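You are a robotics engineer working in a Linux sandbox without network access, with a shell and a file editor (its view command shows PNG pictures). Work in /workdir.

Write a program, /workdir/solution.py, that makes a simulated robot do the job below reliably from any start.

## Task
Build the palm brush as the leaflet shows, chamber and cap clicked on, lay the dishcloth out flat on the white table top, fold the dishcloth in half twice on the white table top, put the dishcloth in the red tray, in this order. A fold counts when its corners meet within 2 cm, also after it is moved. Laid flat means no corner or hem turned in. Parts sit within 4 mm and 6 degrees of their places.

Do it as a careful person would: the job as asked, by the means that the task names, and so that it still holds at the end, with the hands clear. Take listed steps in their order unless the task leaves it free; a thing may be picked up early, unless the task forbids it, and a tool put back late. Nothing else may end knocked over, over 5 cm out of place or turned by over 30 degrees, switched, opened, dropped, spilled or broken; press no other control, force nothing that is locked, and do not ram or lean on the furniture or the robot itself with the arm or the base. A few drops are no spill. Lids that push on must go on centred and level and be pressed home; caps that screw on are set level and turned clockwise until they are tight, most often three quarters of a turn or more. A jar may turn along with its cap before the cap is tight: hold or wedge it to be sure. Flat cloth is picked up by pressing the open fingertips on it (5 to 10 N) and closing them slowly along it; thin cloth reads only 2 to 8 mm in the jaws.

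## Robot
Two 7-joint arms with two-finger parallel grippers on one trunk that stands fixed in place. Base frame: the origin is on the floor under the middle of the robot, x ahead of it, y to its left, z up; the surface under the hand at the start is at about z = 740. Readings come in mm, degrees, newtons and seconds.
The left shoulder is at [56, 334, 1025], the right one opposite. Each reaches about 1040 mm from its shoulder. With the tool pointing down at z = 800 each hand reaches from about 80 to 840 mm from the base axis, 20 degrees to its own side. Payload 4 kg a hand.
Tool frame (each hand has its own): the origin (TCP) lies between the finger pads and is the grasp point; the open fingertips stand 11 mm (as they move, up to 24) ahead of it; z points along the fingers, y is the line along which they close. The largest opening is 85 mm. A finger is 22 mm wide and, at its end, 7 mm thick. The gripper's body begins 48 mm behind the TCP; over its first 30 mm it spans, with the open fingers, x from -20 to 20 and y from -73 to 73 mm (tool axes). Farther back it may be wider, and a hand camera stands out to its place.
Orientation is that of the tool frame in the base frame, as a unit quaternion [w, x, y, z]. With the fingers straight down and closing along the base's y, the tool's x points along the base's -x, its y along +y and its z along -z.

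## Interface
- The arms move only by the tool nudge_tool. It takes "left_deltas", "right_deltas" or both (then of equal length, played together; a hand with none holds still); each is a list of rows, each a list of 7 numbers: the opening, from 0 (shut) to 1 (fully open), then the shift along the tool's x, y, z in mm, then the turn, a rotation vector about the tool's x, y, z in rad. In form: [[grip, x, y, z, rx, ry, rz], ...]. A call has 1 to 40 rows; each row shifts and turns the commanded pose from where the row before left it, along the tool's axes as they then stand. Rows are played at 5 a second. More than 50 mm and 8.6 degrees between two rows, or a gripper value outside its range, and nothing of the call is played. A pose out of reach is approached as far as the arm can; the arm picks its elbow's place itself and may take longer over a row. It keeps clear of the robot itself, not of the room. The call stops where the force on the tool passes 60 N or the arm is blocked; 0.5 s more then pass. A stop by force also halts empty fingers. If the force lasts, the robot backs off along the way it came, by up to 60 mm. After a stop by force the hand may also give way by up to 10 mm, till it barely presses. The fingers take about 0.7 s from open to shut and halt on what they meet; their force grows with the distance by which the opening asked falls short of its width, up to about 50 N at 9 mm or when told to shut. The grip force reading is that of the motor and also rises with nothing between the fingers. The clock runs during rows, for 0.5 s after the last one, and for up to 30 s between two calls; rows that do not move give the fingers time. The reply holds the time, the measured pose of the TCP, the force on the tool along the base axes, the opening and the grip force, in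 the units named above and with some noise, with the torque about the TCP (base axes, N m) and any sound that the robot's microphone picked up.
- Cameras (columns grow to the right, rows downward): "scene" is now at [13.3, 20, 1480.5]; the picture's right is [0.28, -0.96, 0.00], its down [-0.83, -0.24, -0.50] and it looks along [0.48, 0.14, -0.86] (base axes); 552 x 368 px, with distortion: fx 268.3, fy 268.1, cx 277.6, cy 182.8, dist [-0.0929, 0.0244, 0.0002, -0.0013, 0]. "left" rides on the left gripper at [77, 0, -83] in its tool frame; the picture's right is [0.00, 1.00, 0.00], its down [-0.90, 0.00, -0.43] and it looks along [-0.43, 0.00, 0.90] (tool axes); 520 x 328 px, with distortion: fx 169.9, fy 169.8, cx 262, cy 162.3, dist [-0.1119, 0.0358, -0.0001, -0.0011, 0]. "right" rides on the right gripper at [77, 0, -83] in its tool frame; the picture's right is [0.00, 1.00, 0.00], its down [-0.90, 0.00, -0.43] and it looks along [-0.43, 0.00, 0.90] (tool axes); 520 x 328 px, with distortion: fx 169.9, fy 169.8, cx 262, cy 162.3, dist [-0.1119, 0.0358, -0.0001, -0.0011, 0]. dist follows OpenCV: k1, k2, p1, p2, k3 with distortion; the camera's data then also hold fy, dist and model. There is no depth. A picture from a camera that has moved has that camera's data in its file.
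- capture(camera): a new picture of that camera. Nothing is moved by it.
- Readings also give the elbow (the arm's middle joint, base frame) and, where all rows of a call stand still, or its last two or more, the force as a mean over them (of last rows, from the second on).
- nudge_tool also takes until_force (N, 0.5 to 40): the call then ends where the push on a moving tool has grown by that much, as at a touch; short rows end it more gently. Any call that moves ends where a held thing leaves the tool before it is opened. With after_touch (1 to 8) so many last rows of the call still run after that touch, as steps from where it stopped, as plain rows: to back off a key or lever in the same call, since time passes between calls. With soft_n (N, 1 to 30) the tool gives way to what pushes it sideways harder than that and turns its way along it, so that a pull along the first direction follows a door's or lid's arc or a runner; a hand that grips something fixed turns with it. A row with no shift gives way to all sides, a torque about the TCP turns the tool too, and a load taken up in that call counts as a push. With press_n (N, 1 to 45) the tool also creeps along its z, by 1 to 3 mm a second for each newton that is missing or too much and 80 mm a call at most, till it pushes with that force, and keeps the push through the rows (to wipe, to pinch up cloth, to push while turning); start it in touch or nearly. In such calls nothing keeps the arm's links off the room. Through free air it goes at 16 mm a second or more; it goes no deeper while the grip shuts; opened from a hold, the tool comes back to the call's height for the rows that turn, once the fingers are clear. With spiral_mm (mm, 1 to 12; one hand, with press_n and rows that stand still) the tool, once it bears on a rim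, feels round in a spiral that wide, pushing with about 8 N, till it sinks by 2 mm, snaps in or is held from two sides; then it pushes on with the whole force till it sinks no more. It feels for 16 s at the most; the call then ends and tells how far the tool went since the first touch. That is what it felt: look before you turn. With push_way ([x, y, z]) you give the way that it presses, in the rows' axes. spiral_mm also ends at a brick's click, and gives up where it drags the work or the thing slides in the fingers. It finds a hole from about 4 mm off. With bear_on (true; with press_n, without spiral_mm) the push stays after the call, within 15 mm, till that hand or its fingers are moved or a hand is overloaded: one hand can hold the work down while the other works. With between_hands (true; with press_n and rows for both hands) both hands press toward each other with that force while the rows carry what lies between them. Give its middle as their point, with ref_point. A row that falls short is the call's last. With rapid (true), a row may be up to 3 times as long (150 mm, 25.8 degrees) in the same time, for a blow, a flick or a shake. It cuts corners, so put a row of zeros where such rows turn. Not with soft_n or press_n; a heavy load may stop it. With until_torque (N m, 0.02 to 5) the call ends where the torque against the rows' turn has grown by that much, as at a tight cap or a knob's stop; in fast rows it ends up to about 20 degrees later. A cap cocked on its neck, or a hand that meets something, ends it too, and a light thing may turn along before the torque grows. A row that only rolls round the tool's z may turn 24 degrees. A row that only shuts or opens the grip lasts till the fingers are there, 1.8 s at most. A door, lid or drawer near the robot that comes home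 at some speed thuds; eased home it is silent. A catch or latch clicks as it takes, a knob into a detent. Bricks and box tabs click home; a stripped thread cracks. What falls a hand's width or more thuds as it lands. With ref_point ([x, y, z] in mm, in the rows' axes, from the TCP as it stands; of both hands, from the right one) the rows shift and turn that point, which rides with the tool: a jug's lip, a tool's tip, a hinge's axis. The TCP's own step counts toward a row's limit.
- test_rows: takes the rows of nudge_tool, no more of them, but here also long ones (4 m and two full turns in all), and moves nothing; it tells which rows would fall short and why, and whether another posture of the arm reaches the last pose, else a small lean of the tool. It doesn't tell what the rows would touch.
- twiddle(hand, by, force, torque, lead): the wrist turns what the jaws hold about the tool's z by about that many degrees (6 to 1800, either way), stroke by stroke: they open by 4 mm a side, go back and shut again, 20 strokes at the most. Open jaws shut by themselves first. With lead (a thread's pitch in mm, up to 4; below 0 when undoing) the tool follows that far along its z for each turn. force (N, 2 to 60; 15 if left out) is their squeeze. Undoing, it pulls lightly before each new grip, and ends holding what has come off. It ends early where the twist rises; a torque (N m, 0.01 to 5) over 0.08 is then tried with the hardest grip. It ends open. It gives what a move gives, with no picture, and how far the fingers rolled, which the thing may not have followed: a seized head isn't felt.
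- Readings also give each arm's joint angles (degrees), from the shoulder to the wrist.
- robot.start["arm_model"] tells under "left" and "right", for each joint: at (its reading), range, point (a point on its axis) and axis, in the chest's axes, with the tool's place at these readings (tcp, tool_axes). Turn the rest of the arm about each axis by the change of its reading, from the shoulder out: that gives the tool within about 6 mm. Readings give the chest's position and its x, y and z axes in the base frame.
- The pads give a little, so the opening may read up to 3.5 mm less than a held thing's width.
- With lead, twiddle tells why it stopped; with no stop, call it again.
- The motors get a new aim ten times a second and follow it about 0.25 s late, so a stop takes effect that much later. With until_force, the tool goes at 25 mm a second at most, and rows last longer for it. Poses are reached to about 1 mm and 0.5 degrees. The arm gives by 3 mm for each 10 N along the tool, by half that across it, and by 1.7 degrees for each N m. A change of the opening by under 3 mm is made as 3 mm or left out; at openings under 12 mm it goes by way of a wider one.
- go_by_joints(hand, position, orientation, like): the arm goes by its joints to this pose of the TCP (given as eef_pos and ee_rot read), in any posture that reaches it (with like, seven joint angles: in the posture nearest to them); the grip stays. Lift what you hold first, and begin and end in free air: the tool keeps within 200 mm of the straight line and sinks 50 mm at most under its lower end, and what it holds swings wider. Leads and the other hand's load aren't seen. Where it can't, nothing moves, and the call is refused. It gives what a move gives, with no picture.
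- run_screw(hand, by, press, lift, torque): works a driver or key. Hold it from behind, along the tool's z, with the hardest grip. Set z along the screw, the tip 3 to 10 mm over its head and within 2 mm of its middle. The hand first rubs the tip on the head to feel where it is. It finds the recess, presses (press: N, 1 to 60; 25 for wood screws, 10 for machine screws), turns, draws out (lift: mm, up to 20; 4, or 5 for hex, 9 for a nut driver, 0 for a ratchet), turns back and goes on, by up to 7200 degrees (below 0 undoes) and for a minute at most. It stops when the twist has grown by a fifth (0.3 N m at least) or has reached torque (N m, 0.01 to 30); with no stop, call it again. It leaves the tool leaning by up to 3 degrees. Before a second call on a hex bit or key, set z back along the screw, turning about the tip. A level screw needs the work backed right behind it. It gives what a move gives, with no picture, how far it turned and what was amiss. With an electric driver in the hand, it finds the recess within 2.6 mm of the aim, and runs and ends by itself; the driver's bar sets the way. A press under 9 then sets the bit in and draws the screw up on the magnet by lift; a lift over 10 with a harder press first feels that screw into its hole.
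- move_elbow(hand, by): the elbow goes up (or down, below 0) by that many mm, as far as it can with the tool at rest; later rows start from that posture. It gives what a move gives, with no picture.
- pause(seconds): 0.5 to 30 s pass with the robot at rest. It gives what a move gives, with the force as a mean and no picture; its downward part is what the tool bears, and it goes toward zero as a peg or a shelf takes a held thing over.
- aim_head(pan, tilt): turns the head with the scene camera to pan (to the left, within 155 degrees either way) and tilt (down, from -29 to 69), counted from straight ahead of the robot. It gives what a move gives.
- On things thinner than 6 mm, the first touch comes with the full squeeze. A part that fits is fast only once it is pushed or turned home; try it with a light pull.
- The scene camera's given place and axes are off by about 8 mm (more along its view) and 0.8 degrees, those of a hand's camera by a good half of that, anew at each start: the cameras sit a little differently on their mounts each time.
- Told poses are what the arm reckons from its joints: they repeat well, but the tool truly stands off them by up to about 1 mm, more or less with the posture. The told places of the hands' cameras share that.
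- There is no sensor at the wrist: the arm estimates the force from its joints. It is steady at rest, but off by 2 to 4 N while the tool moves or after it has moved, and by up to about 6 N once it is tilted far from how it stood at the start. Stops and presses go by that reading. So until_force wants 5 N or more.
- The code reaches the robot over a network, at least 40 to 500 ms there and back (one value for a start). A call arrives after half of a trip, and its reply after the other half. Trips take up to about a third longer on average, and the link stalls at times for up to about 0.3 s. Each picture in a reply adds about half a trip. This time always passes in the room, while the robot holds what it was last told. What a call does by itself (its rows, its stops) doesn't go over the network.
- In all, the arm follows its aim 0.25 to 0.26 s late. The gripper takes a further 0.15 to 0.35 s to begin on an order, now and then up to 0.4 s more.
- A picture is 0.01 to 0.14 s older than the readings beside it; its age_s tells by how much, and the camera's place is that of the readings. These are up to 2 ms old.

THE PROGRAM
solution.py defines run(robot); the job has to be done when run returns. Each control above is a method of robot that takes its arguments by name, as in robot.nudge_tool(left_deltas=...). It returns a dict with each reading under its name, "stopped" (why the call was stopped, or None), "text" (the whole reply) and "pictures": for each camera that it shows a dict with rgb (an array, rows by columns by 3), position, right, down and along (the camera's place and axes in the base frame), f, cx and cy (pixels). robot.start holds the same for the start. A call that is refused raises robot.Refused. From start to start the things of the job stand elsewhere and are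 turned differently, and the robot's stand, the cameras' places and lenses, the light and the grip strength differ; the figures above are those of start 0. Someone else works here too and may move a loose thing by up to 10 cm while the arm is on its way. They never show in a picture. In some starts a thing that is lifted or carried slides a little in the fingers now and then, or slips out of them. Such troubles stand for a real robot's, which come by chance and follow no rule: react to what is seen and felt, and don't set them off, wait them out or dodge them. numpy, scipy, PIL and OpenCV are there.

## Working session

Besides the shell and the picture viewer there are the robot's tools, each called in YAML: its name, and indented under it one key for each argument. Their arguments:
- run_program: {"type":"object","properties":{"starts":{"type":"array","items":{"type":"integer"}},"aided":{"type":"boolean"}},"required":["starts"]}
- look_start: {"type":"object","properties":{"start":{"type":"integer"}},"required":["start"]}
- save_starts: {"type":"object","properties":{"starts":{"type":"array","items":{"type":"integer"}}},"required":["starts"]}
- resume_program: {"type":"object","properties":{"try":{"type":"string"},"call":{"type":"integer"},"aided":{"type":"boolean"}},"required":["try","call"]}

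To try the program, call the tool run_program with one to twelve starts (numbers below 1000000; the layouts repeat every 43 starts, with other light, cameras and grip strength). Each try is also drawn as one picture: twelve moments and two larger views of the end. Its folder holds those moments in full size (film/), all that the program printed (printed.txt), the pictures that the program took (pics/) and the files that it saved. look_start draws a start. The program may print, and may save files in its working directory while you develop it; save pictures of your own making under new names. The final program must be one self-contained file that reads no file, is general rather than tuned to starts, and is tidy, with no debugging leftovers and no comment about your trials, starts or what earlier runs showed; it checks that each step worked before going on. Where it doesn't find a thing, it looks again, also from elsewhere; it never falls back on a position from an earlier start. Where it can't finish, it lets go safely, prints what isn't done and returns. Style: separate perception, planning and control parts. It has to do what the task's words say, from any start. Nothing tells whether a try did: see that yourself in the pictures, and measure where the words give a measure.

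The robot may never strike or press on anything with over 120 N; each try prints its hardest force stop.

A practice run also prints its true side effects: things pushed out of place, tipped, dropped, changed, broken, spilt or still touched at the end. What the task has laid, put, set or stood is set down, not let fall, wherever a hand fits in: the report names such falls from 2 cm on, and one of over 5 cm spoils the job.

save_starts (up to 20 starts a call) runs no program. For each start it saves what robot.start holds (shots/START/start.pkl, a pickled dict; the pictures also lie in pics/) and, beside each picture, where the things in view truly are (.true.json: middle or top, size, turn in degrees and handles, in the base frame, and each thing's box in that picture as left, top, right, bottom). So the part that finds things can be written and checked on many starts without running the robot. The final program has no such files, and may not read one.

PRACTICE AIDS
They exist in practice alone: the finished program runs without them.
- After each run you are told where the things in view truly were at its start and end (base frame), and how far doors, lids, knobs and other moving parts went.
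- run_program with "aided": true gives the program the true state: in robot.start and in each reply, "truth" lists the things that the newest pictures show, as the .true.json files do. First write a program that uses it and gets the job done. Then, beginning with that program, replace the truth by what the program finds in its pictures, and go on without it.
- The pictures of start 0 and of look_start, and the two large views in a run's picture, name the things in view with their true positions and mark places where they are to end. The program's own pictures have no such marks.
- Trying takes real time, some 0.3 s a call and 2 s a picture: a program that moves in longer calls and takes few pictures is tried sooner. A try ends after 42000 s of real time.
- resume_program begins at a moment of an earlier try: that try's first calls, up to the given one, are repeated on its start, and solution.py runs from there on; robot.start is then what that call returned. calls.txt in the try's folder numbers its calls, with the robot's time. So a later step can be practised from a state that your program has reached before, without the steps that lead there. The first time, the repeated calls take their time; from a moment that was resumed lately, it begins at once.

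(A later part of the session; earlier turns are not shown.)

```bash
cd /workdir && cat f/54_clothplan.py f/60_control.py
```

```text
class Bench:
    """The free part of the white table and what stands around it."""

    def __init__(self, table, tray, brush):
        self.table, self.tray = table, tray
        rim = np.vstack([np.linspace(a, b, 30) for a, b in zip(tray.corners, np.roll(tray.corners, 1, axis=0))])
        beside = grid_of((420, table.right - 105), (800, table.right - 24), 20.0).reshape(-1, 2)
        self.columns = np.vstack([at_height(rim, TRAY_RIM_Z), at_height(beside, TABLE_Z + 70),
                                  columns_of(brush, DISH.diameter / 2, TABLE_Z + DISH.height),
                                  columns_of(brush, HEAD.diameter / 2, BRUSH_TOP_Z)])
        self._nearest = cKDTree(self.columns[:, :2])

    @cached_property
    def middle(self):
        """The middle of the place where the cloth is spread."""
        return plan_lay(WIDE_HOLD, SPREADING, self).centre

    def room(self, points):
        """The least distance from any of these points to an edge of the free table."""
        x, y = points.T
        edges = np.minimum.reduce([x - self.table.front, y - self.table.right, LEAFLET_FOOT + 10 - x])
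        return float(np.minimum(edges, self._nearest.query(points)[0]).min())

    def clearance(self, poses):
        """The least distance from the hands to their surroundings and to each other."""
        gaps = [Obstacles(self.columns, pose.tip[:2]).clearance(pose) for pose in poses.values()]
        if len(poses) == 2:
            (here, radii), (there, others) = map(hand_spheres, poses.values())
            gaps.append((np.linalg.norm(here[:, None] - there, axis=-1) - radii[:, None] - others).min())
        return float(min(gaps))


def pitched(hand, pose):
    """The pose, leant about its closing line as reach demands; the lowest ends of the fingertips stay put."""
    pitch = reaching(hand, pose, toward(pose.yaw)).lean - pose.lean
    return Pose.at_tip(pose.tip + tip_edge(pitch), pose.yaw, pose.lean + pitch, pose.width)


@dataclass(frozen=True)
class Hold:
    """How the hands have the cloth between them; line is the heading from the right hand to the left."""

    turns: tuple  # each hand's yaw, less the line
    span: float
    middle: np.ndarray = None
    line: float = 90.0
    way: int = 1  # the cloth is laid down toward line + 90 * way
    splay: tuple = (0.0, 0.0)  # each wrist's lean away from the other hand

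    @property
    def forward(self):
        return toward(self.line + 90 * self.way)

    def _ideal(self, z, lean, width):
        for hand, turn, splay in zip(HANDS, self.turns, self.splay):
            out = toward(self.line) * SIDE[hand]
            yield hand, Pose.at_tip(at_height(self.middle + out * self.span / 2, z), self.line + turn,
                                    out * splay + self.forward * lean, width)

    def poses(self, z, lean=0.0, width=0.0):
        """Both hands with their wrists leaning forward, more or less as reach demands."""
        return {hand: reaching(hand, pose, self.forward if lean else None) for hand, pose in self._ideal(z, lean, width)}

    def pinches(self, z, lean, width):
        """Both hands about to take the cloth."""
        return {hand: pitched(hand, pose) for hand, pose in self._ideal(z, lean, width)}

    def astride(self, width):
        """Both hands with their hind fingers at the hold, on the cloth, and the others lower, on the table."""
        return replace(self, middle=self.middle + self.forward * width / 2).pinches(TABLE_Z + 12, 6, width)

    def between(self, left, right):
        return replace(self, span=norm(left - right), middle=(left + right) / 2, line=heading(left - right))


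OPEN_CORNER = 0.8  # the quality from which a corner counts as lying open
CORNER_FLAP, CORNER_BITE = 20.0, 48.0  # the cloth beyond the fingers and between them
SPINE_BITE = 42.0  # how much of the folded cloth the fingers take to carry it
WIDE_HOLD = Hold((0, -180), CLOTH_SIDE - 24)  # cameras toward each other
CLOSE_HOLD = Hold((180, -360), 110, splay=(4, 0))  # cameras outward


@dataclass(frozen=True)
class Stroke:
    """The way of the fingertips as they lay the cloth down and leave it.

    Its stops are (mm ahead of where they let go, height, forward lean).
    """

    down: tuple
    opening: float
    away: tuple
    covers: tuple  # the laid cloth's extent: behind, ahead and across
    home: tuple = ()  # where its middle lies best for the next step
    lines: tuple = ()


SPREADING = Stroke(((-305, 300, 0), (-290, 272, 0), (-225, 228, 0), (-25, 22, 0), (0, 7, 0)), 35,
                   ((0, 40, 0),), (262, 34, 296), (492, -220), (90,))
FIRST_FOLD = Stroke(((-185, 155, 0), (-150, 132, 5), (-25, 32, 18), (0, 9, 25)), 26,
                    ((20, 22, 25), (20, 70, 10)), (128, 20, 296), (430, -220), (5,))
SECOND_FOLD = Stroke(((-175, 140, 40), (-140, 113, 45), (-25, 34, 48), (0, 15, 48)), 20,
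                     ((30, 35, 45), (30, 60, 30)), (128, 23, 155), (560, -230), (88, 75, 62))
INTO_TRAY = Stroke(((-160, 250, 0), (-155, 165, 0), (-135, 122, 0), (-25, 34, 8), (0, 11, 12)), 28,
                   ((12, 30, 12), (16, 60, 5)), (128, 23, 155))


@dataclass(frozen=True)
class Lay:
    """A stroke placed on the table; the hold is that at which the hands let go."""

    hold: Hold
    stroke: Stroke
    floor: float = TABLE_Z

    @staticmethod
    def around(centre, line, hold, stroke, floor=TABLE_Z):
        """The lay that leaves the cloth's middle at centre."""
        hold = replace(hold, line=line)
        return Lay(replace(hold, middle=centre + hold.forward * (stroke.covers[0] - stroke.covers[1]) / 2), stroke, floor)

    @property
    def centre(self):
        return self.hold.middle - self.hold.forward * (self.stroke.covers[0] - self.stroke.covers[1]) / 2

    def _hold_at(self, ahead):
        return replace(self.hold, middle=self.hold.middle + self.hold.forward * ahead)

    def stops(self, stops, width=0.0):
        return [self._hold_at(ahead).poses(self.floor + height, lean, width) for ahead, height, lean in stops]

    def way_from(self, hold):
        """The stops that lead from above where the cloth was taken to the start of the stroke."""
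        ahead, height, lean = self.stroke.down[0]
        start = self._hold_at(ahead)
        return [replace(start, middle=hold.middle + (start.middle - hold.middle) * share,
                        line=hold.line + (start.line - hold.line) * share).poses(self.floor + height, lean * share)
                for share in (0, 0.25, 0.5, 0.75, 1)]

    def footprint(self):
        behind, ahead, across = self.stroke.covers
        shares = grid_of((-0.5, -0.5), (0.51, 0.51), 0.1).reshape(-1, 2)
        return self.centre + shares * [behind + ahead, across] @ [self.hold.forward, toward(self.hold.line)]

    def ease(self, bench):
        """The hands' least clearance on the way, less a charge for leaning otherwise than planned."""
        stroke = self.stroke
        try:
            stops = self.stops([stroke.down[0]]) + self.stops([stroke.down[-1], stroke.away[0]], stroke.opening)
        except Trouble:
            return -100.0
        strain = max(abs(norm(pose.lean) - stroke.down[-1][2]) for pose in stops[1].values())
        return min(12.0, *(bench.clearance(stop) for stop in stops)) - 0.3 * strain * (stroke is not SPREADING)


def plan_lay(hold, stroke, bench):
    """The best place on the table for a stroke."""
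    lays = [Lay.around(np.array(stroke.home) + shift, line, hold, stroke) for line in stroke.lines
            for shift in grid_of((-45, -210), (76, 1), 15.0).reshape(-1, 2)]
    ranked = sorted(((1.5 * min(bench.room(lay.footprint()), 32) - 0.08 * norm(lay.centre - stroke.home)
                      - 0.3 * abs(lay.centre[0] - stroke.home[0]) * (stroke is SPREADING)
                      - 0.1 * abs(lay.hold.line - stroke.lines[0]), lay) for lay in lays), key=lambda pair: -pair[0])
    best = -math.inf, None
    for merit, lay in ranked:
        if merit + 2 * 12 > best[0]:
            best = max(best, (merit + 2 * lay.ease(bench), lay), key=lambda pair: pair[0])
    return best[1]


def plan_into_tray(hold, tray):
    line = 90 + wrap(tray.yaw - 90, 90)
    return Lay.around(tray.centre - toward(line + 90) * 5, line, hold, INTO_TRAY, TRAY_FLOOR_Z)


def hold_across(frame, hold, insets):
    """The hold at the middles of the frame's left and right sides, this far inside them."""
    left, right = frame.middles[[1, 3]]
    way = unit(left - right)
    return hold.between(left - way * insets[0], right + way * insets[1])


def hold_at_spine(frame):
    """The hold astride the last fold of the folded cloth, which is the frame's near side."""
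    way = unit(frame.corners[2] - frame.corners[3])
    return replace(CLOSE_HOLD, middle=frame.middles[2] - left_of(way) * SPINE_BITE, line=heading(way), splay=(6, 3))


def corner_pinches(hand, corner):
    """The poses that close along a corner's diagonal.

    The cloth creases readily across the corners where a pale hem meets a blue one, so both fingers
    go on it there and leave the tip free. At the stiffer corners the outer finger stays on the table.
    """
    out, poses = corner.outward, []
    flap, roll = (-12.0, 2.2) if corner.even else (CORNER_FLAP, 0.0)
    middle = corner.place - out * (flap + CORNER_BITE / 2)
    for yaw in (heading(out) + 90, heading(out) - 90):
        pose = Pose.at_tip(at_height(middle, TABLE_Z + 8), unwound(hand, middle, yaw), out * roll, CORNER_BITE)
        if 8 < wrist_turn(hand, middle, pose.yaw) < 335:
            with suppress(Trouble):
                poses.append(pitched(hand, pose))
    return poses


def corner_pairs(cloth):
    """Pairs of corners (left, right) to hang the cloth from, best first, each with its merit and way to lay."""
    pairs = []
    for left, right in itertools.permutations(cloth.extremes(), 2):
        across = left.place - right.place
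        skew, span = abs(wrap(heading(across) - 90)), norm(across)
        if skew < 65 and 120 < span < CLOTH_SIDE + 25:
            way = -1 if left_of(across) @ (cloth.centre - right.place) > 0 else 1
            beyond = ((cloth.outline - right.place) @ left_of(unit(across)) * way).max()
            merit = left.quality + right.quality + span / 400 - beyond / 150 - skew / 200 - 0.1 * way
            pairs.append((merit, way, (left, right)))
    return sorted(pairs, key=lambda pair: -pair[0])


def plan_hanging(corners, way, centre, bench):
    """The pinches at two corners and the hold that hangs the cloth from them; None if there is no room."""
    plans = []
    for pair in itertools.product(*map(corner_pinches, HANDS, corners)):
        yaws = [pose.yaw + wrap(SIDE[hand] * (90 + 45 * way) - heading(corner.outward))
                for hand, pose, corner in zip(HANDS, pair, corners)]
        left, right = (pose.tip[:2] for pose in pair)
        hold = Hold(tuple(yaw - 90 for yaw in yaws), min(norm(left - right), 230), (left + right) / 2, way=way)
        pinches = dict(zip(HANDS, pair))
        turns = [wrist_turn(hand, [x, centre[1] + SIDE[hand] * 120], yaw) for x in (335, 650) for hand, yaw in zip(HANDS, yaws)]
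        gap = min(bench.clearance(pinches), bench.clearance(replace(hold, middle=centre).poses(1000)))
        if gap > 6 and all(5 < turn < 338 for turn in turns) and max(norm(pose.lean) for pose in pair) < 32:
            winding = sum(abs(abs(yaw) - 90) for yaw in yaws)
            plans.append((min(gap, 20) - 0.02 * winding, pinches, hold))
    return max(plans, key=lambda plan: plan[0])[1:] if plans else None


def plans_for_spreading(cloth, bench, clean):
    """Pinches and holds for hanging the cloth, best first; if clean, only by neighbouring corners that lie open."""
    for _, way, (left, right) in corner_pairs(cloth):
        if not clean or (min(left.quality, right.quality) >= OPEN_CORNER and left.even != right.even):
            plan = plan_hanging((left, right), way, bench.middle, bench)
            if plan:
                yield plan


def plan_trail(hand, direction, bench):
    """The stops that hang the cloth from one hand and draw it out on the table."""
    yaw = unwound(hand, bench.middle, direction + SIDE[hand] * 90)
    return [{hand: reaching(hand, Pose.at_tip(at_height(bench.middle + toward(direction) * ahead, TABLE_Z + height), yaw))}
            for ahead, height in ((-150, 430), (-160, 385), (-115, 300), (150, 22), (170, 7))]


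def plan_presses(starts, ends, bench):
    """Poses in which the closed hands can slide between these places, clear of all else; or None."""
    options = []
    for hand, start, end in zip(HANDS, starts, ends):
        poses = []
        for yaw in usable_yaws(hand, start, 45)[1:]:
            lean = max((reaching(hand, Pose.at_tip(at_height(place, TABLE_Z), yaw)).lean for place in (start, end)), key=norm)
            poses.append([Pose.at_tip(at_height(place, TABLE_Z + 10), yaw, lean) for place in (start, end)])
        options.append(poses)
    gap, best = max(((min(bench.clearance(dict(zip(HANDS, stop))) for stop in zip(*pair)), pair)
                     for pair in itertools.product(*options)), key=lambda plan: plan[0])
    return {hand: way[0] for hand, way in zip(HANDS, best)} if gap > 6 else None


def plan_drawing(cloth, bench):
    """Where to press on two tips of the cloth and how to draw them apart, away from the rest of it; or None."""
    for _, way, corners in corner_pairs(cloth)[:6]:
        starts = np.array([corner.place - corner.outward * 12 for corner in corners])
        x = np.clip(-way * ((-way * starts[:, 0]).max() + 25), bench.table.front + 60, 640)
        ends = np.array([[x, bench.middle[1] + SIDE[hand] * 135] for hand in HANDS])
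        poses = plan_presses(starts, ends, bench)
        if poses and np.linalg.norm(ends - starts, axis=1).max() > 20:
            return poses, dict(zip(HANDS, ends - starts))
    return None


def plan_slide(cloth, bench):
    """Where to slide a heap: toward the robot, so that its far corners trail out of it."""
    x = np.clip(cloth.centre[0] - 140, max(bench.table.front + 110, 400), 470)
    return np.array([x, min(max(cloth.centre[1], bench.table.right + 190), bench.middle[1])])


def survey_poses(centre, z):
    """Both hands above the cloth, each camera taking in one half of it."""
    return {hand: camera_above(hand, centre + [0, SIDE[hand] * 68], z, SIDE[hand] * 90, 0.0) for hand in HANDS}
# ======================================================================================
# Control
# ======================================================================================

class Arms:
    """Moves the two hands along straight lines and keeps the latest readings."""

    def __init__(self, robot):
        self.robot = robot
        self.reading = dict(robot.start)
        self.asked_width = {hand: min(self.width(hand), FULL_OPEN) for hand in HANDS}
        self.mount_error = {camera: np.zeros(6) for camera in (*HANDS, "scene")}
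        self.calls = self.snaps = 0

    def call(self, control, **arguments):
        reply = getattr(self.robot, control)(**arguments)
        self.reading.update(reply)
        self.calls += 1
        self.snaps += sum(line.startswith("heard") and ("snap" in line or "click" in line)
                          for line in reply["text"].splitlines())
        return reply

    # Readings

    def width(self, hand):
        return self.reading[hand + "_grip_width"]

    def squeeze(self, hand):
        return self.reading[hand + "_grasp_force"]

    def force(self, hand):
        return np.array(self.reading[hand + "_wrist_force"], float)

    def pose(self, hand):
        axes = tool_axes(self.reading, hand)
        lean = unit(-axes[:2, 2]) * math.degrees(math.acos(min(1.0, -axes[2, 2])))
        upright = turning([*left_of(lean), 0]).T @ axes
        tcp, yaw = np.array(self.reading[hand + "_eef_pos"], float), heading(upright[:2, 1]) - 90
        missing = 180 - self.reading[hand + "_joint angles"][6] - wrist_turn(hand, tcp, yaw)
        return Pose(tcp, yaw + SIDE[hand] * 360 * round(missing / 360), lean, self.asked_width[hand])

    def look(self, camera):
        reply = self.call("capture", camera=camera)
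        tool = None if camera == "scene" else self.pose(camera).opened(self.width(camera))
        return View(reply["pictures"][camera], self.mount_error[camera], tool)

    # Moves

    @staticmethod
    def _row(before, after):
        shift = before.axes.T @ (after.tcp - before.tcp)
        turn = Rotation.from_matrix(before.axes.T @ after.axes).as_rotvec()
        return [float(x) for x in (np.clip(after.width / FULL_OPEN, 0, 1), *shift, *turn)]

    def _steps(self, way, step, turn):
        """Cut a way, a list of {hand: pose}, into the poses of single rows."""
        now = {hand: self.pose(hand) for hand in HANDS if any(hand in stop for stop in way)}
        steps = [now]
        for stop in way:
            goal = {**now, **stop}
            count = 1
            for hand in now:
                a, b = now[hand], goal[hand]
                angle = math.hypot(b.yaw - a.yaw, norm(b.lean - a.lean))
                count = max(count, math.ceil(norm(b.tcp - a.tcp) / step), math.ceil(angle / turn))
            steps += [{hand: now[hand].blend(goal[hand], (i + 1) / count) for hand in now}
                      for i in range(count)]
            now = goal
        return steps

    def _rows(self, steps):
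        return {hand + "_deltas": [self._row(a[hand], b[hand]) for a, b in zip(steps, steps[1:])]
                for hand in steps[0]}

    def _play(self, steps, **options):
        """Play the steps; return the reason if they were cut short."""
        for first in range(0, len(steps) - 1, 40):
            part = steps[first:first + 41]
            self.call("nudge_tool", **self._rows(part), **options)
            self.asked_width.update({hand: pose.width for hand, pose in part[-1].items()})
            if self.reading["stopped"]:
                return self.reading["stopped"]
            if "out of reach" in self.reading["text"]:
                return "out of reach"
        return None

    def _distance(self, hand, pose):
        """How far the hand is from a pose; a degree counts like a millimetre."""
        turn = Rotation.from_matrix(tool_axes(self.reading, hand).T @ pose.axes).magnitude()
        return norm(pose.tcp - self.reading[hand + "_eef_pos"]) + math.degrees(turn)

    def move(self, *way, step=30.0, turn=6.0, within=8.0, **options):
        """Go through the stops of a way. Raise Trouble if the hands do not arrive."""
        steps = self._steps(way, step, turn)
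        reason = self._play(steps, **options)
        for _ in range(3):
            if reason and "left the tool" in reason:
                gaps = [sum(self._distance(hand, pose) + abs(pose.width - self.width(hand))
                            for hand, pose in stop.items()) for stop in steps[:-1]]
                steps = self._steps(steps[int(np.argmin(gaps)) + 1:], step, turn)
                reason = self._play(steps, **options)
        if reason and any(self._distance(hand, pose) > within for hand, pose in steps[-1].items()):
            raise Trouble(f"a move ended early ({reason})")

    def travel(self, *way):
        """Move quickly through free air."""
        self.move(*way, step=46.0, turn=8.0)

    def settle(self, goal, step=15.0):
        """Move, then take out what error is left."""
        self.move(goal, step=step)
        if any(norm(self.pose(hand).tcp - pose.tcp) > 0.6 for hand, pose in goal.items()):
            self.move(goal)

    def fly(self, goal, over=CRUISE_Z):
        """Go up until the fingertips are at height over, across, and down to the goal."""
        def high(hand, pose):
            return reaching(hand, pose.tip_at(max(pose.tip[2], over)))
        way = [{hand: high(hand, self.pose(hand)) for hand in goal},
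               {hand: high(hand, pose) for hand, pose in goal.items()}, goal]
        self.travel(*way)

    def rise(self, hands, by):
        self.move({hand: reaching(hand, self.pose(hand).raised(by)) for hand in hands}, step=15.0)

    def park(self):
        goal = {hand: parked(hand) for hand in HANDS
                if self._distance(hand, parked(hand)) > 10}
        if goal:
            self.fly(goal)
        for hand in goal:
            if abs(self.reading[hand + "_joint angles"][2]) > 48:
                self.straighten(hand)

    def straighten(self, hand):
        """Bring the elbow back above the line from shoulder to wrist; for a hand in free air."""
        pose = self.pose(hand)
        bearing = heading(pose.tcp[:2] - SHOULDER[hand][:2])
        joints = [-SIDE[hand] * bearing, 20, 0, 90, 0, 70, 180 - wrist_turn(hand, pose.tcp, pose.yaw)]
        x, y, z, w = Rotation.from_matrix(pose.axes).as_quat()
        try:
            self.call("go_by_joints", hand=hand, position=pose.tcp.tolist(),
                      orientation=[w, x, y, z], like=joints)
        except self.robot.Refused:
            pass

    # Fingers and forces

    def holds(self, hand):
        return self.asked_width[hand] < self.width(hand) - 0.8 and self.squeeze(hand) > 5

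    def set_width(self, hands, width):
        self.move({hand: self.pose(hand).opened(width) for hand in hands})

    def press(self, hands, force, widths, shifts=None):
        """Push along the fingers with this force while they go through these openings.

        With shifts, each hand slides that far over the table from the fourth row on.
        """
        rows = {}
        for hand in hands:
            step = self.pose(hand).axes.T @ at_height(shifts[hand], 0.0) / (len(widths) - 3) if shifts else np.zeros(3)
            rows[hand + "_deltas"] = [[float(width) / FULL_OPEN, *(step * (row >= 3)).tolist(), 0, 0, 0]
                                      for row, width in enumerate(widths)]
        self.call("nudge_tool", **rows, press_n=force)
        self.asked_width.update({hand: float(widths[-1]) for hand in hands})

    def press_down(self, hand, force, rows, shift=(0, 0)):
        """Push straight down, however the hand leans, while shifting it a little."""
        axes = self.pose(hand).axes
        step = axes.T @ at_height(shift, 0.0) / 3
        grip = self.asked_width[hand] / FULL_OPEN
        deltas = [[grip, *(step * (row < 3)).tolist(), 0, 0, 0] for row in range(rows)]
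        self.call("nudge_tool", **{hand + "_deltas": deltas}, press_n=force, push_way=(-axes[2]).tolist())

    def push_until_snap(self, hand):
        """Push down harder and harder, making up for the arm's outward give, then ease off."""
        give = unit(self.pose(hand).tcp[:2] - SHOULDER[hand][:2]) * 0.13
        snaps, pushed = self.snaps, 0.0
        for force in (8, 18, 27, 36, 45):
            if self.snaps == snaps:
                self.press_down(hand, force, 7, -give * (force - pushed))
                pushed = force
        if self.snaps == snaps and not self.reading["stopped"]:
            self.move({hand: self.pose(hand).raised(-3)}, step=1.0)
        self.move({hand: self.pose(hand).shifted(at_height(give * pushed, 0.3 * pushed + 2))}, step=4.0)
```

```bash
cd /workdir && cat f/00_head.py f/10_geometry.py f/30_cloth.py f/70_job.py f/80_run.py
```

```text
"""Build the palm brush, lay the dishcloth flat, fold it twice and put it in the tray.

The file has five parts: geometry, perception (pictures to measurements), planning
(measurements to poses), control (poses to robot calls) and the job that joins them.
Lengths are in mm, angles in degrees, forces in N; places are in the base frame.
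"""
import itertools
import math
from contextlib import suppress
from dataclasses import dataclass, field, replace
from functools import cached_property

import cv2
import numpy as np
from scipy.ndimage import gaussian_filter1d
from scipy.optimize import least_squares
from scipy.spatial import cKDTree
from scipy.spatial.transform import Rotation

HANDS = ("left", "right")
SIDE = {"left": 1, "right": -1}
SHOULDER = {"left": np.array([60.0, 330.0, 1025.0]), "right": np.array([60.0, -330.0, 1025.0])}
WRIST_TO_TCP = 309.5
WRIST_RANGE = (255.0, 722.0)  # usable distances from shoulder to wrist
CAMERA_ON_TOOL = np.array([77.0, 0.0, -83.0])
FULL_OPEN = 85.0
CRUISE_Z = 890.0  # fingertips at this height pass over everything on the table
TABLE_Z = 740.0
WORK_AREA = ((260.0, -520.0), (840.0, 520.0))

TRAY_SIZE = (210.0, 200.0)
TRAY_RIM_Z = TABLE_Z + 28
TRAY_FLOOR_Z = TABLE_Z + 4
CLOTH_SIDE = 296.0
STRIPE_PITCH = CLOTH_SIDE / 6
STRIPE_WIDTH = STRIPE_PITCH / 4
LEAFLET_FOOT = 700.0  # leaflets may stand anywhere beyond this x
LEAFLET_SLOPE = 0.5  # how far a leaflet leans back for each mm of its height


class Trouble(Exception):
    """A step did not go as planned."""
# ======================================================================================
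# Geometry
# ======================================================================================

POINTING_DOWN = np.diag([-1.0, 1.0, -1.0])


def norm(vector):
    return float(np.linalg.norm(vector))


def unit(vector):
    return np.asarray(vector, float) / max(norm(vector), 1e-9)


def heading(vector):
    return math.degrees(math.atan2(vector[1], vector[0]))


def toward(degrees):
    return np.array([math.cos(math.radians(degrees)), math.sin(math.radians(degrees))])


def left_of(vector):
    return np.array([-vector[1], vector[0]])


def wrap(degrees, period=360.0):
    return (degrees + period / 2) % period - period / 2


def at_height(xy, z):
    """Points of the plane, one or many, raised to height z."""
    xy = np.asarray(xy, float)[..., :2]
    return np.concatenate([xy, np.broadcast_to(z, xy.shape[:-1])[..., None]], axis=-1)


def grid_of(low, high, cell):
    """Evenly spaced points of a rectangle, x along the rows."""
    return np.stack(np.meshgrid(np.arange(low[0], high[0], cell), np.arange(low[1], high[1], cell),
                                indexing="ij"), axis=-1).astype(float)


def turning(rotation_vector):
    return cv2.Rodrigues(np.radians(np.asarray(rotation_vector, float)))[0]


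def finger_reach(width):
    """How far the fingertips stand ahead of the TCP at this opening."""
    return math.sqrt(57.15 ** 2 - (width / 2 - 5.8) ** 2) - 33.05


@dataclass(frozen=True)
class Pose:
    """A hand's place and opening.

    The hand is turned by yaw about the vertical (not wrapped, since the wrist cannot spin
    freely; at 0 its camera is on the robot's side), then its wrist leans along the
    horizontal vector lean, whose length is the angle.
    """

    tcp: np.ndarray
    yaw: float
    lean: np.ndarray = field(default_factory=lambda: np.zeros(2))
    width: float = 0.0

    @cached_property
    def axes(self):
        return turning([*left_of(self.lean), 0]) @ turning([0, 0, self.yaw]) @ POINTING_DOWN

    @property
    def tip(self):
        return self.tcp + self.axes[:, 2] * finger_reach(self.width)

    @property
    def wrist(self):
        return self.tcp - self.axes[:, 2] * WRIST_TO_TCP

    @staticmethod
    def at_tip(tip, yaw, lean=(0, 0), width=0.0):
        """The pose whose fingertips are centred on tip."""
        pose = Pose(np.asarray(tip, float), yaw, np.asarray(lean, float), width)
        return pose.shifted(-pose.axes[:, 2] * finger_reach(width))

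    def shifted(self, shift):
        return replace(self, tcp=self.tcp + shift)

    def raised(self, rise):
        return self.shifted([0, 0, rise])

    def tip_at(self, z):
        return self.raised(z - self.tip[2])

    def opened(self, width):
        """The same place for the TCP, at another opening."""
        return replace(self, width=width)

    def spread(self, width):
        """The same place for the fingertips, at another opening."""
        return Pose.at_tip(self.tip, self.yaw, self.lean, width)

    def blend(self, other, share):
        def mix(a, b):
            return a + (b - a) * share
        return Pose(mix(self.tcp, other.tcp), mix(self.yaw, other.yaw),
                    mix(self.lean, other.lean), mix(self.width, other.width))


def wrist_turn(hand, place, yaw):
    """How far this yaw winds the wrist from its stop: from 0 to about 345 degrees."""
    return SIDE[hand] * (yaw - heading(np.asarray(place)[:2] - SHOULDER[hand][:2]))


def unwound(hand, place, yaw):
    """The value of this yaw that the hand's wrist can take at this place."""
    turn = wrist_turn(hand, place, yaw)
    return yaw + SIDE[hand] * ((turn + 10) % 360 - 10 - turn)


def tool_axes(reading, hand):
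    w, x, y, z = reading[hand + "_ee_rot"]
    return Rotation.from_quat([x, y, z, w]).as_matrix()
@dataclass(frozen=True)
class Table:
    """The two edges of the white table top that lie near the work."""

    front: float
    right: float


def find_table(view):
    top = TopView(view, TABLE_Z, (120, -780), (640, 0), 3.0)
    white = top.shape(cv2.MORPH_OPEN, (np.hypot(top.red, top.blue) < 0.17) & (top.light > -0.75), 15)
    for patch in top.patches(white & top.seen)[:1]:
        x, y = np.moveaxis(np.where(patch[..., None], top.places, np.inf), -1, 0)
        fronts, rights = x.min(axis=0)[patch.any(axis=0)], y.min(axis=1)[patch.any(axis=1)]
        return Table(float(np.percentile(fronts, 25)), float(np.percentile(rights, 35)))
    return None


@dataclass(frozen=True)
class Corner:
    """A point of the cloth's outline that sticks out."""

    place: np.ndarray
    outward: np.ndarray
    quality: float  # 1 for one of the cloth's own corners lying open, 0 for a round fold
    even: bool = False  # whether two hems of the same colour meet here


@dataclass(frozen=True)
class Frame:
    """The corners of a flat or folded cloth, anticlockwise, and how far short of each the outline stays."""

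    corners: np.ndarray
    cuts: np.ndarray

    @property
    def sides(self):
        return np.linalg.norm(np.roll(self.corners, -1, axis=0) - self.corners, axis=1)

    @property
    def middles(self):
        return (np.roll(self.corners, -1, axis=0) + self.corners) / 2

    def fits(self, first, second, cut):
        """Whether its sides have lengths within these ranges, in turn, and no corner lacks more than cut."""
        low, high = np.transpose([first, second] * 2)
        return bool(((low < self.sides) & (self.sides < high) & (self.cuts < cut)).all())


class Cloth:
    """The cloth's outline on the table, and its pattern."""

    def __init__(self, outline, whole, blue_at):
        self.outline = outline  # anticlockwise, a point each millimetre
        self.whole = whole  # whether all of it was in view
        self.blue_at = blue_at
        moments = cv2.moments(outline.astype(np.float32))
        self.area = moments["m00"]
        self.centre = np.array([moments["m10"], moments["m01"]]) / self.area

    def _edge(self, index, first, last):
        """The middle and direction of a stretch of the outline, and how far it strays from straight."""
        points = self.outline[np.arange(index + first, index + last) % len(self.outline)]
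        middle = points.mean(axis=0)
        way = np.linalg.svd(points - middle, full_matrices=False)[2][0]
        return middle, way * np.sign(way @ (points[-1] - points[0])), np.abs((points - middle) @ left_of(way)).max()

    def _pattern_match(self, place, first, second):
        """How well the stripes between two edges agree with a corner's, and whether just one hem is pale."""
        spots = grid_of((3, 3), (66, 66), 2.0)
        blue = np.nan_to_num(self.blue_at(place + spots @ [first, second])).ravel()
        shifts = list(itertools.product((-1, 2, STRIPE_WIDTH - 1, STRIPE_WIDTH + 2), repeat=2))
        patterns = [((spots + shift) % STRIPE_PITCH > STRIPE_WIDTH).all(axis=-1).ravel() for shift in shifts]
        matches = np.corrcoef([blue + 1e-6 * spots[..., 0].ravel(), *patterns])[0, 1:]
        return float(matches.max()), bool(np.ptp(shifts[matches.argmax()]) > STRIPE_WIDTH / 2)

    def _bend(self, index, near, far):
        """Where the stretches of outline on either side of a point meet: place, directions, turn and stray."""
        (before, coming, stray), (after, going, other) = self._edge(index, -far, -near), self._edge(index, near, far)
        place = before + coming * np.linalg.lstsq(np.array([coming, going]).T, after - before, rcond=None)[0][0]
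        return place, coming, going, wrap(heading(going) - heading(coming)), max(stray, other)

    def corner_toward(self, direction):
        """The point that lies farthest this way; of a corner, the point where its edges meet."""
        index = int((self.outline @ toward(direction)).argmax())
        _, coming, _, turn, _ = self._bend(index, 3, 22)
        tip = Corner(self.outline[index], -left_of(toward(heading(coming) + turn / 2)), 0.45 * ramp(turn, 35, 90))
        for _ in range(3):
            place, coming, going, turn, stray = self._bend(index, 10, 48)
            if not 50 < turn < 150:
                return tip
            index = int(np.linalg.norm(self.outline - place, axis=1).argmin())
        point, outward = self.outline[index], -left_of(toward(heading(coming) + turn / 2))
        cut = norm(place - point) * np.sign((place - point) @ outward)
        match, mixed = self._pattern_match(place, -coming, going)
        quality = ramp(turn, 50, 75) * ramp(cut, 20, 10) * ramp(stray, 9, 3) * (1 + 2 * ramp(match, 0.4, 0.82)) / 3
        corner = Corner(place if cut < 11 else point, outward, float(quality), match > 0.65 and not mixed)
        return max(tip, corner, key=lambda found: found.quality)

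    def frame(self, line):
        """The four-sided frame that fits the outline, its first side running about along line."""
        centre, _, angle = cv2.minAreaRect(self.outline.astype(np.float32))
        angle = line + wrap(angle - line, 90)
        axes = np.array([toward(angle), toward(angle + 90)])
        local = (self.outline - centre) @ axes.T
        half, corners = np.abs(local).max(axis=0), []
        for signs in ((-1, -1), (1, -1), (1, 1), (-1, 1)):
            inside = half - local * signs
            edges = []
            for along, across, length, breadth in ((*inside.T, *half), (*inside.T[::-1], *half[::-1])):
                near = (along > 0.2 * length) & (along < 1.1 * length) & (across < 0.7 * breadth)
                edges.append(np.polyfit(along[near], across[near], 1) if near.sum() > 8 else (0.0, 0.0))
            (slope, offset), (other_slope, other_offset) = edges
            meeting = np.linalg.lstsq([[-slope, 1], [1, -other_slope]], [offset, other_offset], rcond=None)[0]
            corners.append(centre + (half - meeting) * signs @ axes)
        return Frame(np.array(corners), cKDTree(self.outline).query(corners)[0])

    def extremes(self):
        """All corners and bulges, at least 30 mm apart."""
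        found = []
        for corner in sorted(map(self.corner_toward, range(0, 360, 12)), key=lambda corner: -corner.quality):
            if all(norm(corner.place - other.place) > 30 for other in found):
                found.append(corner)
        return found

    def likeness(self, other):
        """How well two sights of the cloth agree where both show the table; near 1 if it has not moved."""
        places = grid_of(self.outline.min(axis=0) - 30, self.outline.max(axis=0) + 30, 3.0)
        blues = np.array([cloth.blue_at(places).ravel() for cloth in (self, other)])
        blues = blues[:, np.isfinite(blues).all(axis=0)]
        return float(np.corrcoef(blues)[0, 1]) if blues.size > 200 else 0.0


def find_cloth(views, table, cell=1.5):
    """The cloth in these pictures, or None. It is deep blue with pale stripes, also along two hems."""
    tops = [TopView(view, TABLE_Z + 1, (table.front - 20, table.right - 20), (880, 360), cell) for view in views]
    top, seen = tops[0], np.any([top.seen for top in tops], axis=0)
    blue = np.min([np.where(top.seen, np.minimum(top.blue - top.red, 3.5 * top.blue), 9) for top in tops], axis=0) * seen
    for patch in top.patches(top.shape(cv2.MORPH_CLOSE, blue > 0.45, 20))[:1]:
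        if patch.sum() * cell ** 2 < 3000:
            break
        near = top.shape(cv2.MORPH_DILATE, patch, 26)
        around = (top.shape(cv2.MORPH_DILATE, patch, 60) & ~near & seen & (np.abs(blue) < 0.13)).astype(np.float32)
        bare = cv2.GaussianBlur(blue * around, (0, 0), 20 / cell) / (cv2.GaussianBlur(around, (0, 0), 20 / cell) + 1e-4)
        pale = top.shape(cv2.MORPH_OPEN, near & (cv2.GaussianBlur(blue, (0, 0), 0.8) - bare > 0.1), 4)
        hems = top.shape(cv2.MORPH_OPEN, top.shape(cv2.MORPH_CLOSE, pale, 30) & ~patch, 6)
        patch = top.shape(cv2.MORPH_CLOSE, patch | hems, 22)
        return Cloth(top.outline(patch), not (top.shape(cv2.MORPH_DILATE, patch, 8) & ~seen).any(),
                     lambda places: top.read(np.where(seen, blue, np.nan), places))
    return None
# ======================================================================================
# The job
# ======================================================================================

def report(text):
    print(text)


def persist(what, step, tries, recover):
    """Do a step, recovering and starting it anew when it goes wrong."""
    for _ in range(tries):
        try:
            return step()
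        except Trouble as trouble:
            report(f"{what}: {trouble}")
            recover()
    raise Trouble(f"could not {what}")


class Lookout:
    """Takes the pictures that tell where things are."""

    def __init__(self, arms):
        self.arms = arms
        self.last = None  # the latest overview and the count of calls when it was taken
        arms.park()
        arms.call("aim_head", pan=0, tilt=56)

    def overview(self):
        """The whole table from the head, with both hands out of the way."""
        if self.last is None or self.last[1] != self.arms.calls:
            self.arms.park()
            self.last = self.arms.look("scene"), self.arms.calls
        return self.last[0]

    def from_high(self, hand, place):
        """A picture straight down at a place, from above the leaflets' tops."""
        yaw = heading(place - SHOULDER[hand][:2]) + SIDE[hand] * 170
        self.arms.fly({hand: camera_above(hand, place, 1020, yaw, FULL_OPEN)})
        return self.arms.look(hand)

    def search(self, find, what):
        """Find something from the head or, failing that, with each hand from high above."""
        found = find(self.overview())
        for hand in HANDS:
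            for place in ([620, SIDE[hand] * 120], [400, SIDE[hand] * 250]):
                if found is None:
                    found = find(self.from_high(hand, np.array(place, float)))
                    self.arms.park()
        if found is None:
            raise Trouble(f"the {what} is not to be seen")
        return found

    def locate(self, part, base, avoid=()):
        """The rough place of a part. A second look tells a far one from its drawing on a leaflet."""
        avoid = list(avoid)
        for _ in range(4):
            place = self.search(lambda view: find_part(view, part, base=base, avoid=avoid), part.name)
            if place[0] < LEAFLET_FOOT + 40:
                return place
            view = self.from_high(nearer_hand(place), place - [40, 0])
            if find_part(view, part, (place - 14, place + 14), base) is not None:
                return place
            avoid.append(place)
        raise Trouble(f"the {part.name} is not to be seen")

    def calibrate(self, hand):
        """Learn how the hand's camera sits on its mount from four pictures of the tray."""
        rough, views = self.search(find_tray, "tray"), []
        for turn, z in ((45, 990), (135, 900), (225, 900), (315, 990)):
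            yaw = heading(rough.centre - SHOULDER[hand][:2]) + SIDE[hand] * turn
            self.arms.fly({hand: camera_above(hand, rough.centre - toward(yaw) * 45, z, yaw, FULL_OPEN)})
            views.append(self.arms.look(hand))
        tray, error, misfit = fit_tray(views, rough, calibrate=True)
        if misfit > 1.2:
            raise Trouble("the pictures of the tray do not agree")
        self.arms.mount_error[hand] = error
        view = self.overview()
        rough = find_tray(view)
        if rough is not None and norm(tray.centre - rough.centre) < 30:
            self.arms.mount_error["scene"][:3] += at_height(tray.centre - rough.centre, 0.0) @ view.told_axes
            self.last = None
def run(robot):
    arms = Arms(robot)
    undone = ["build the palm brush", "lay the dishcloth flat, fold it twice and put it in the tray"]
    try:
        lookout = Lookout(arms)
        for hand in HANDS:
            persist(f"calibrate the {hand} camera", lambda: lookout.calibrate(hand), 3, arms.park)
        builder = BrushBuilder(arms, lookout)
        builder.build()
        undone.pop(0)
        ClothFolder(arms, lookout, builder.place).work()
        builder.check()
        arms.park()
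        report("The job is done.")
    except Trouble as trouble:
        report(f"Giving up: {trouble}. Not done: {'; '.join(undone)}.")
```

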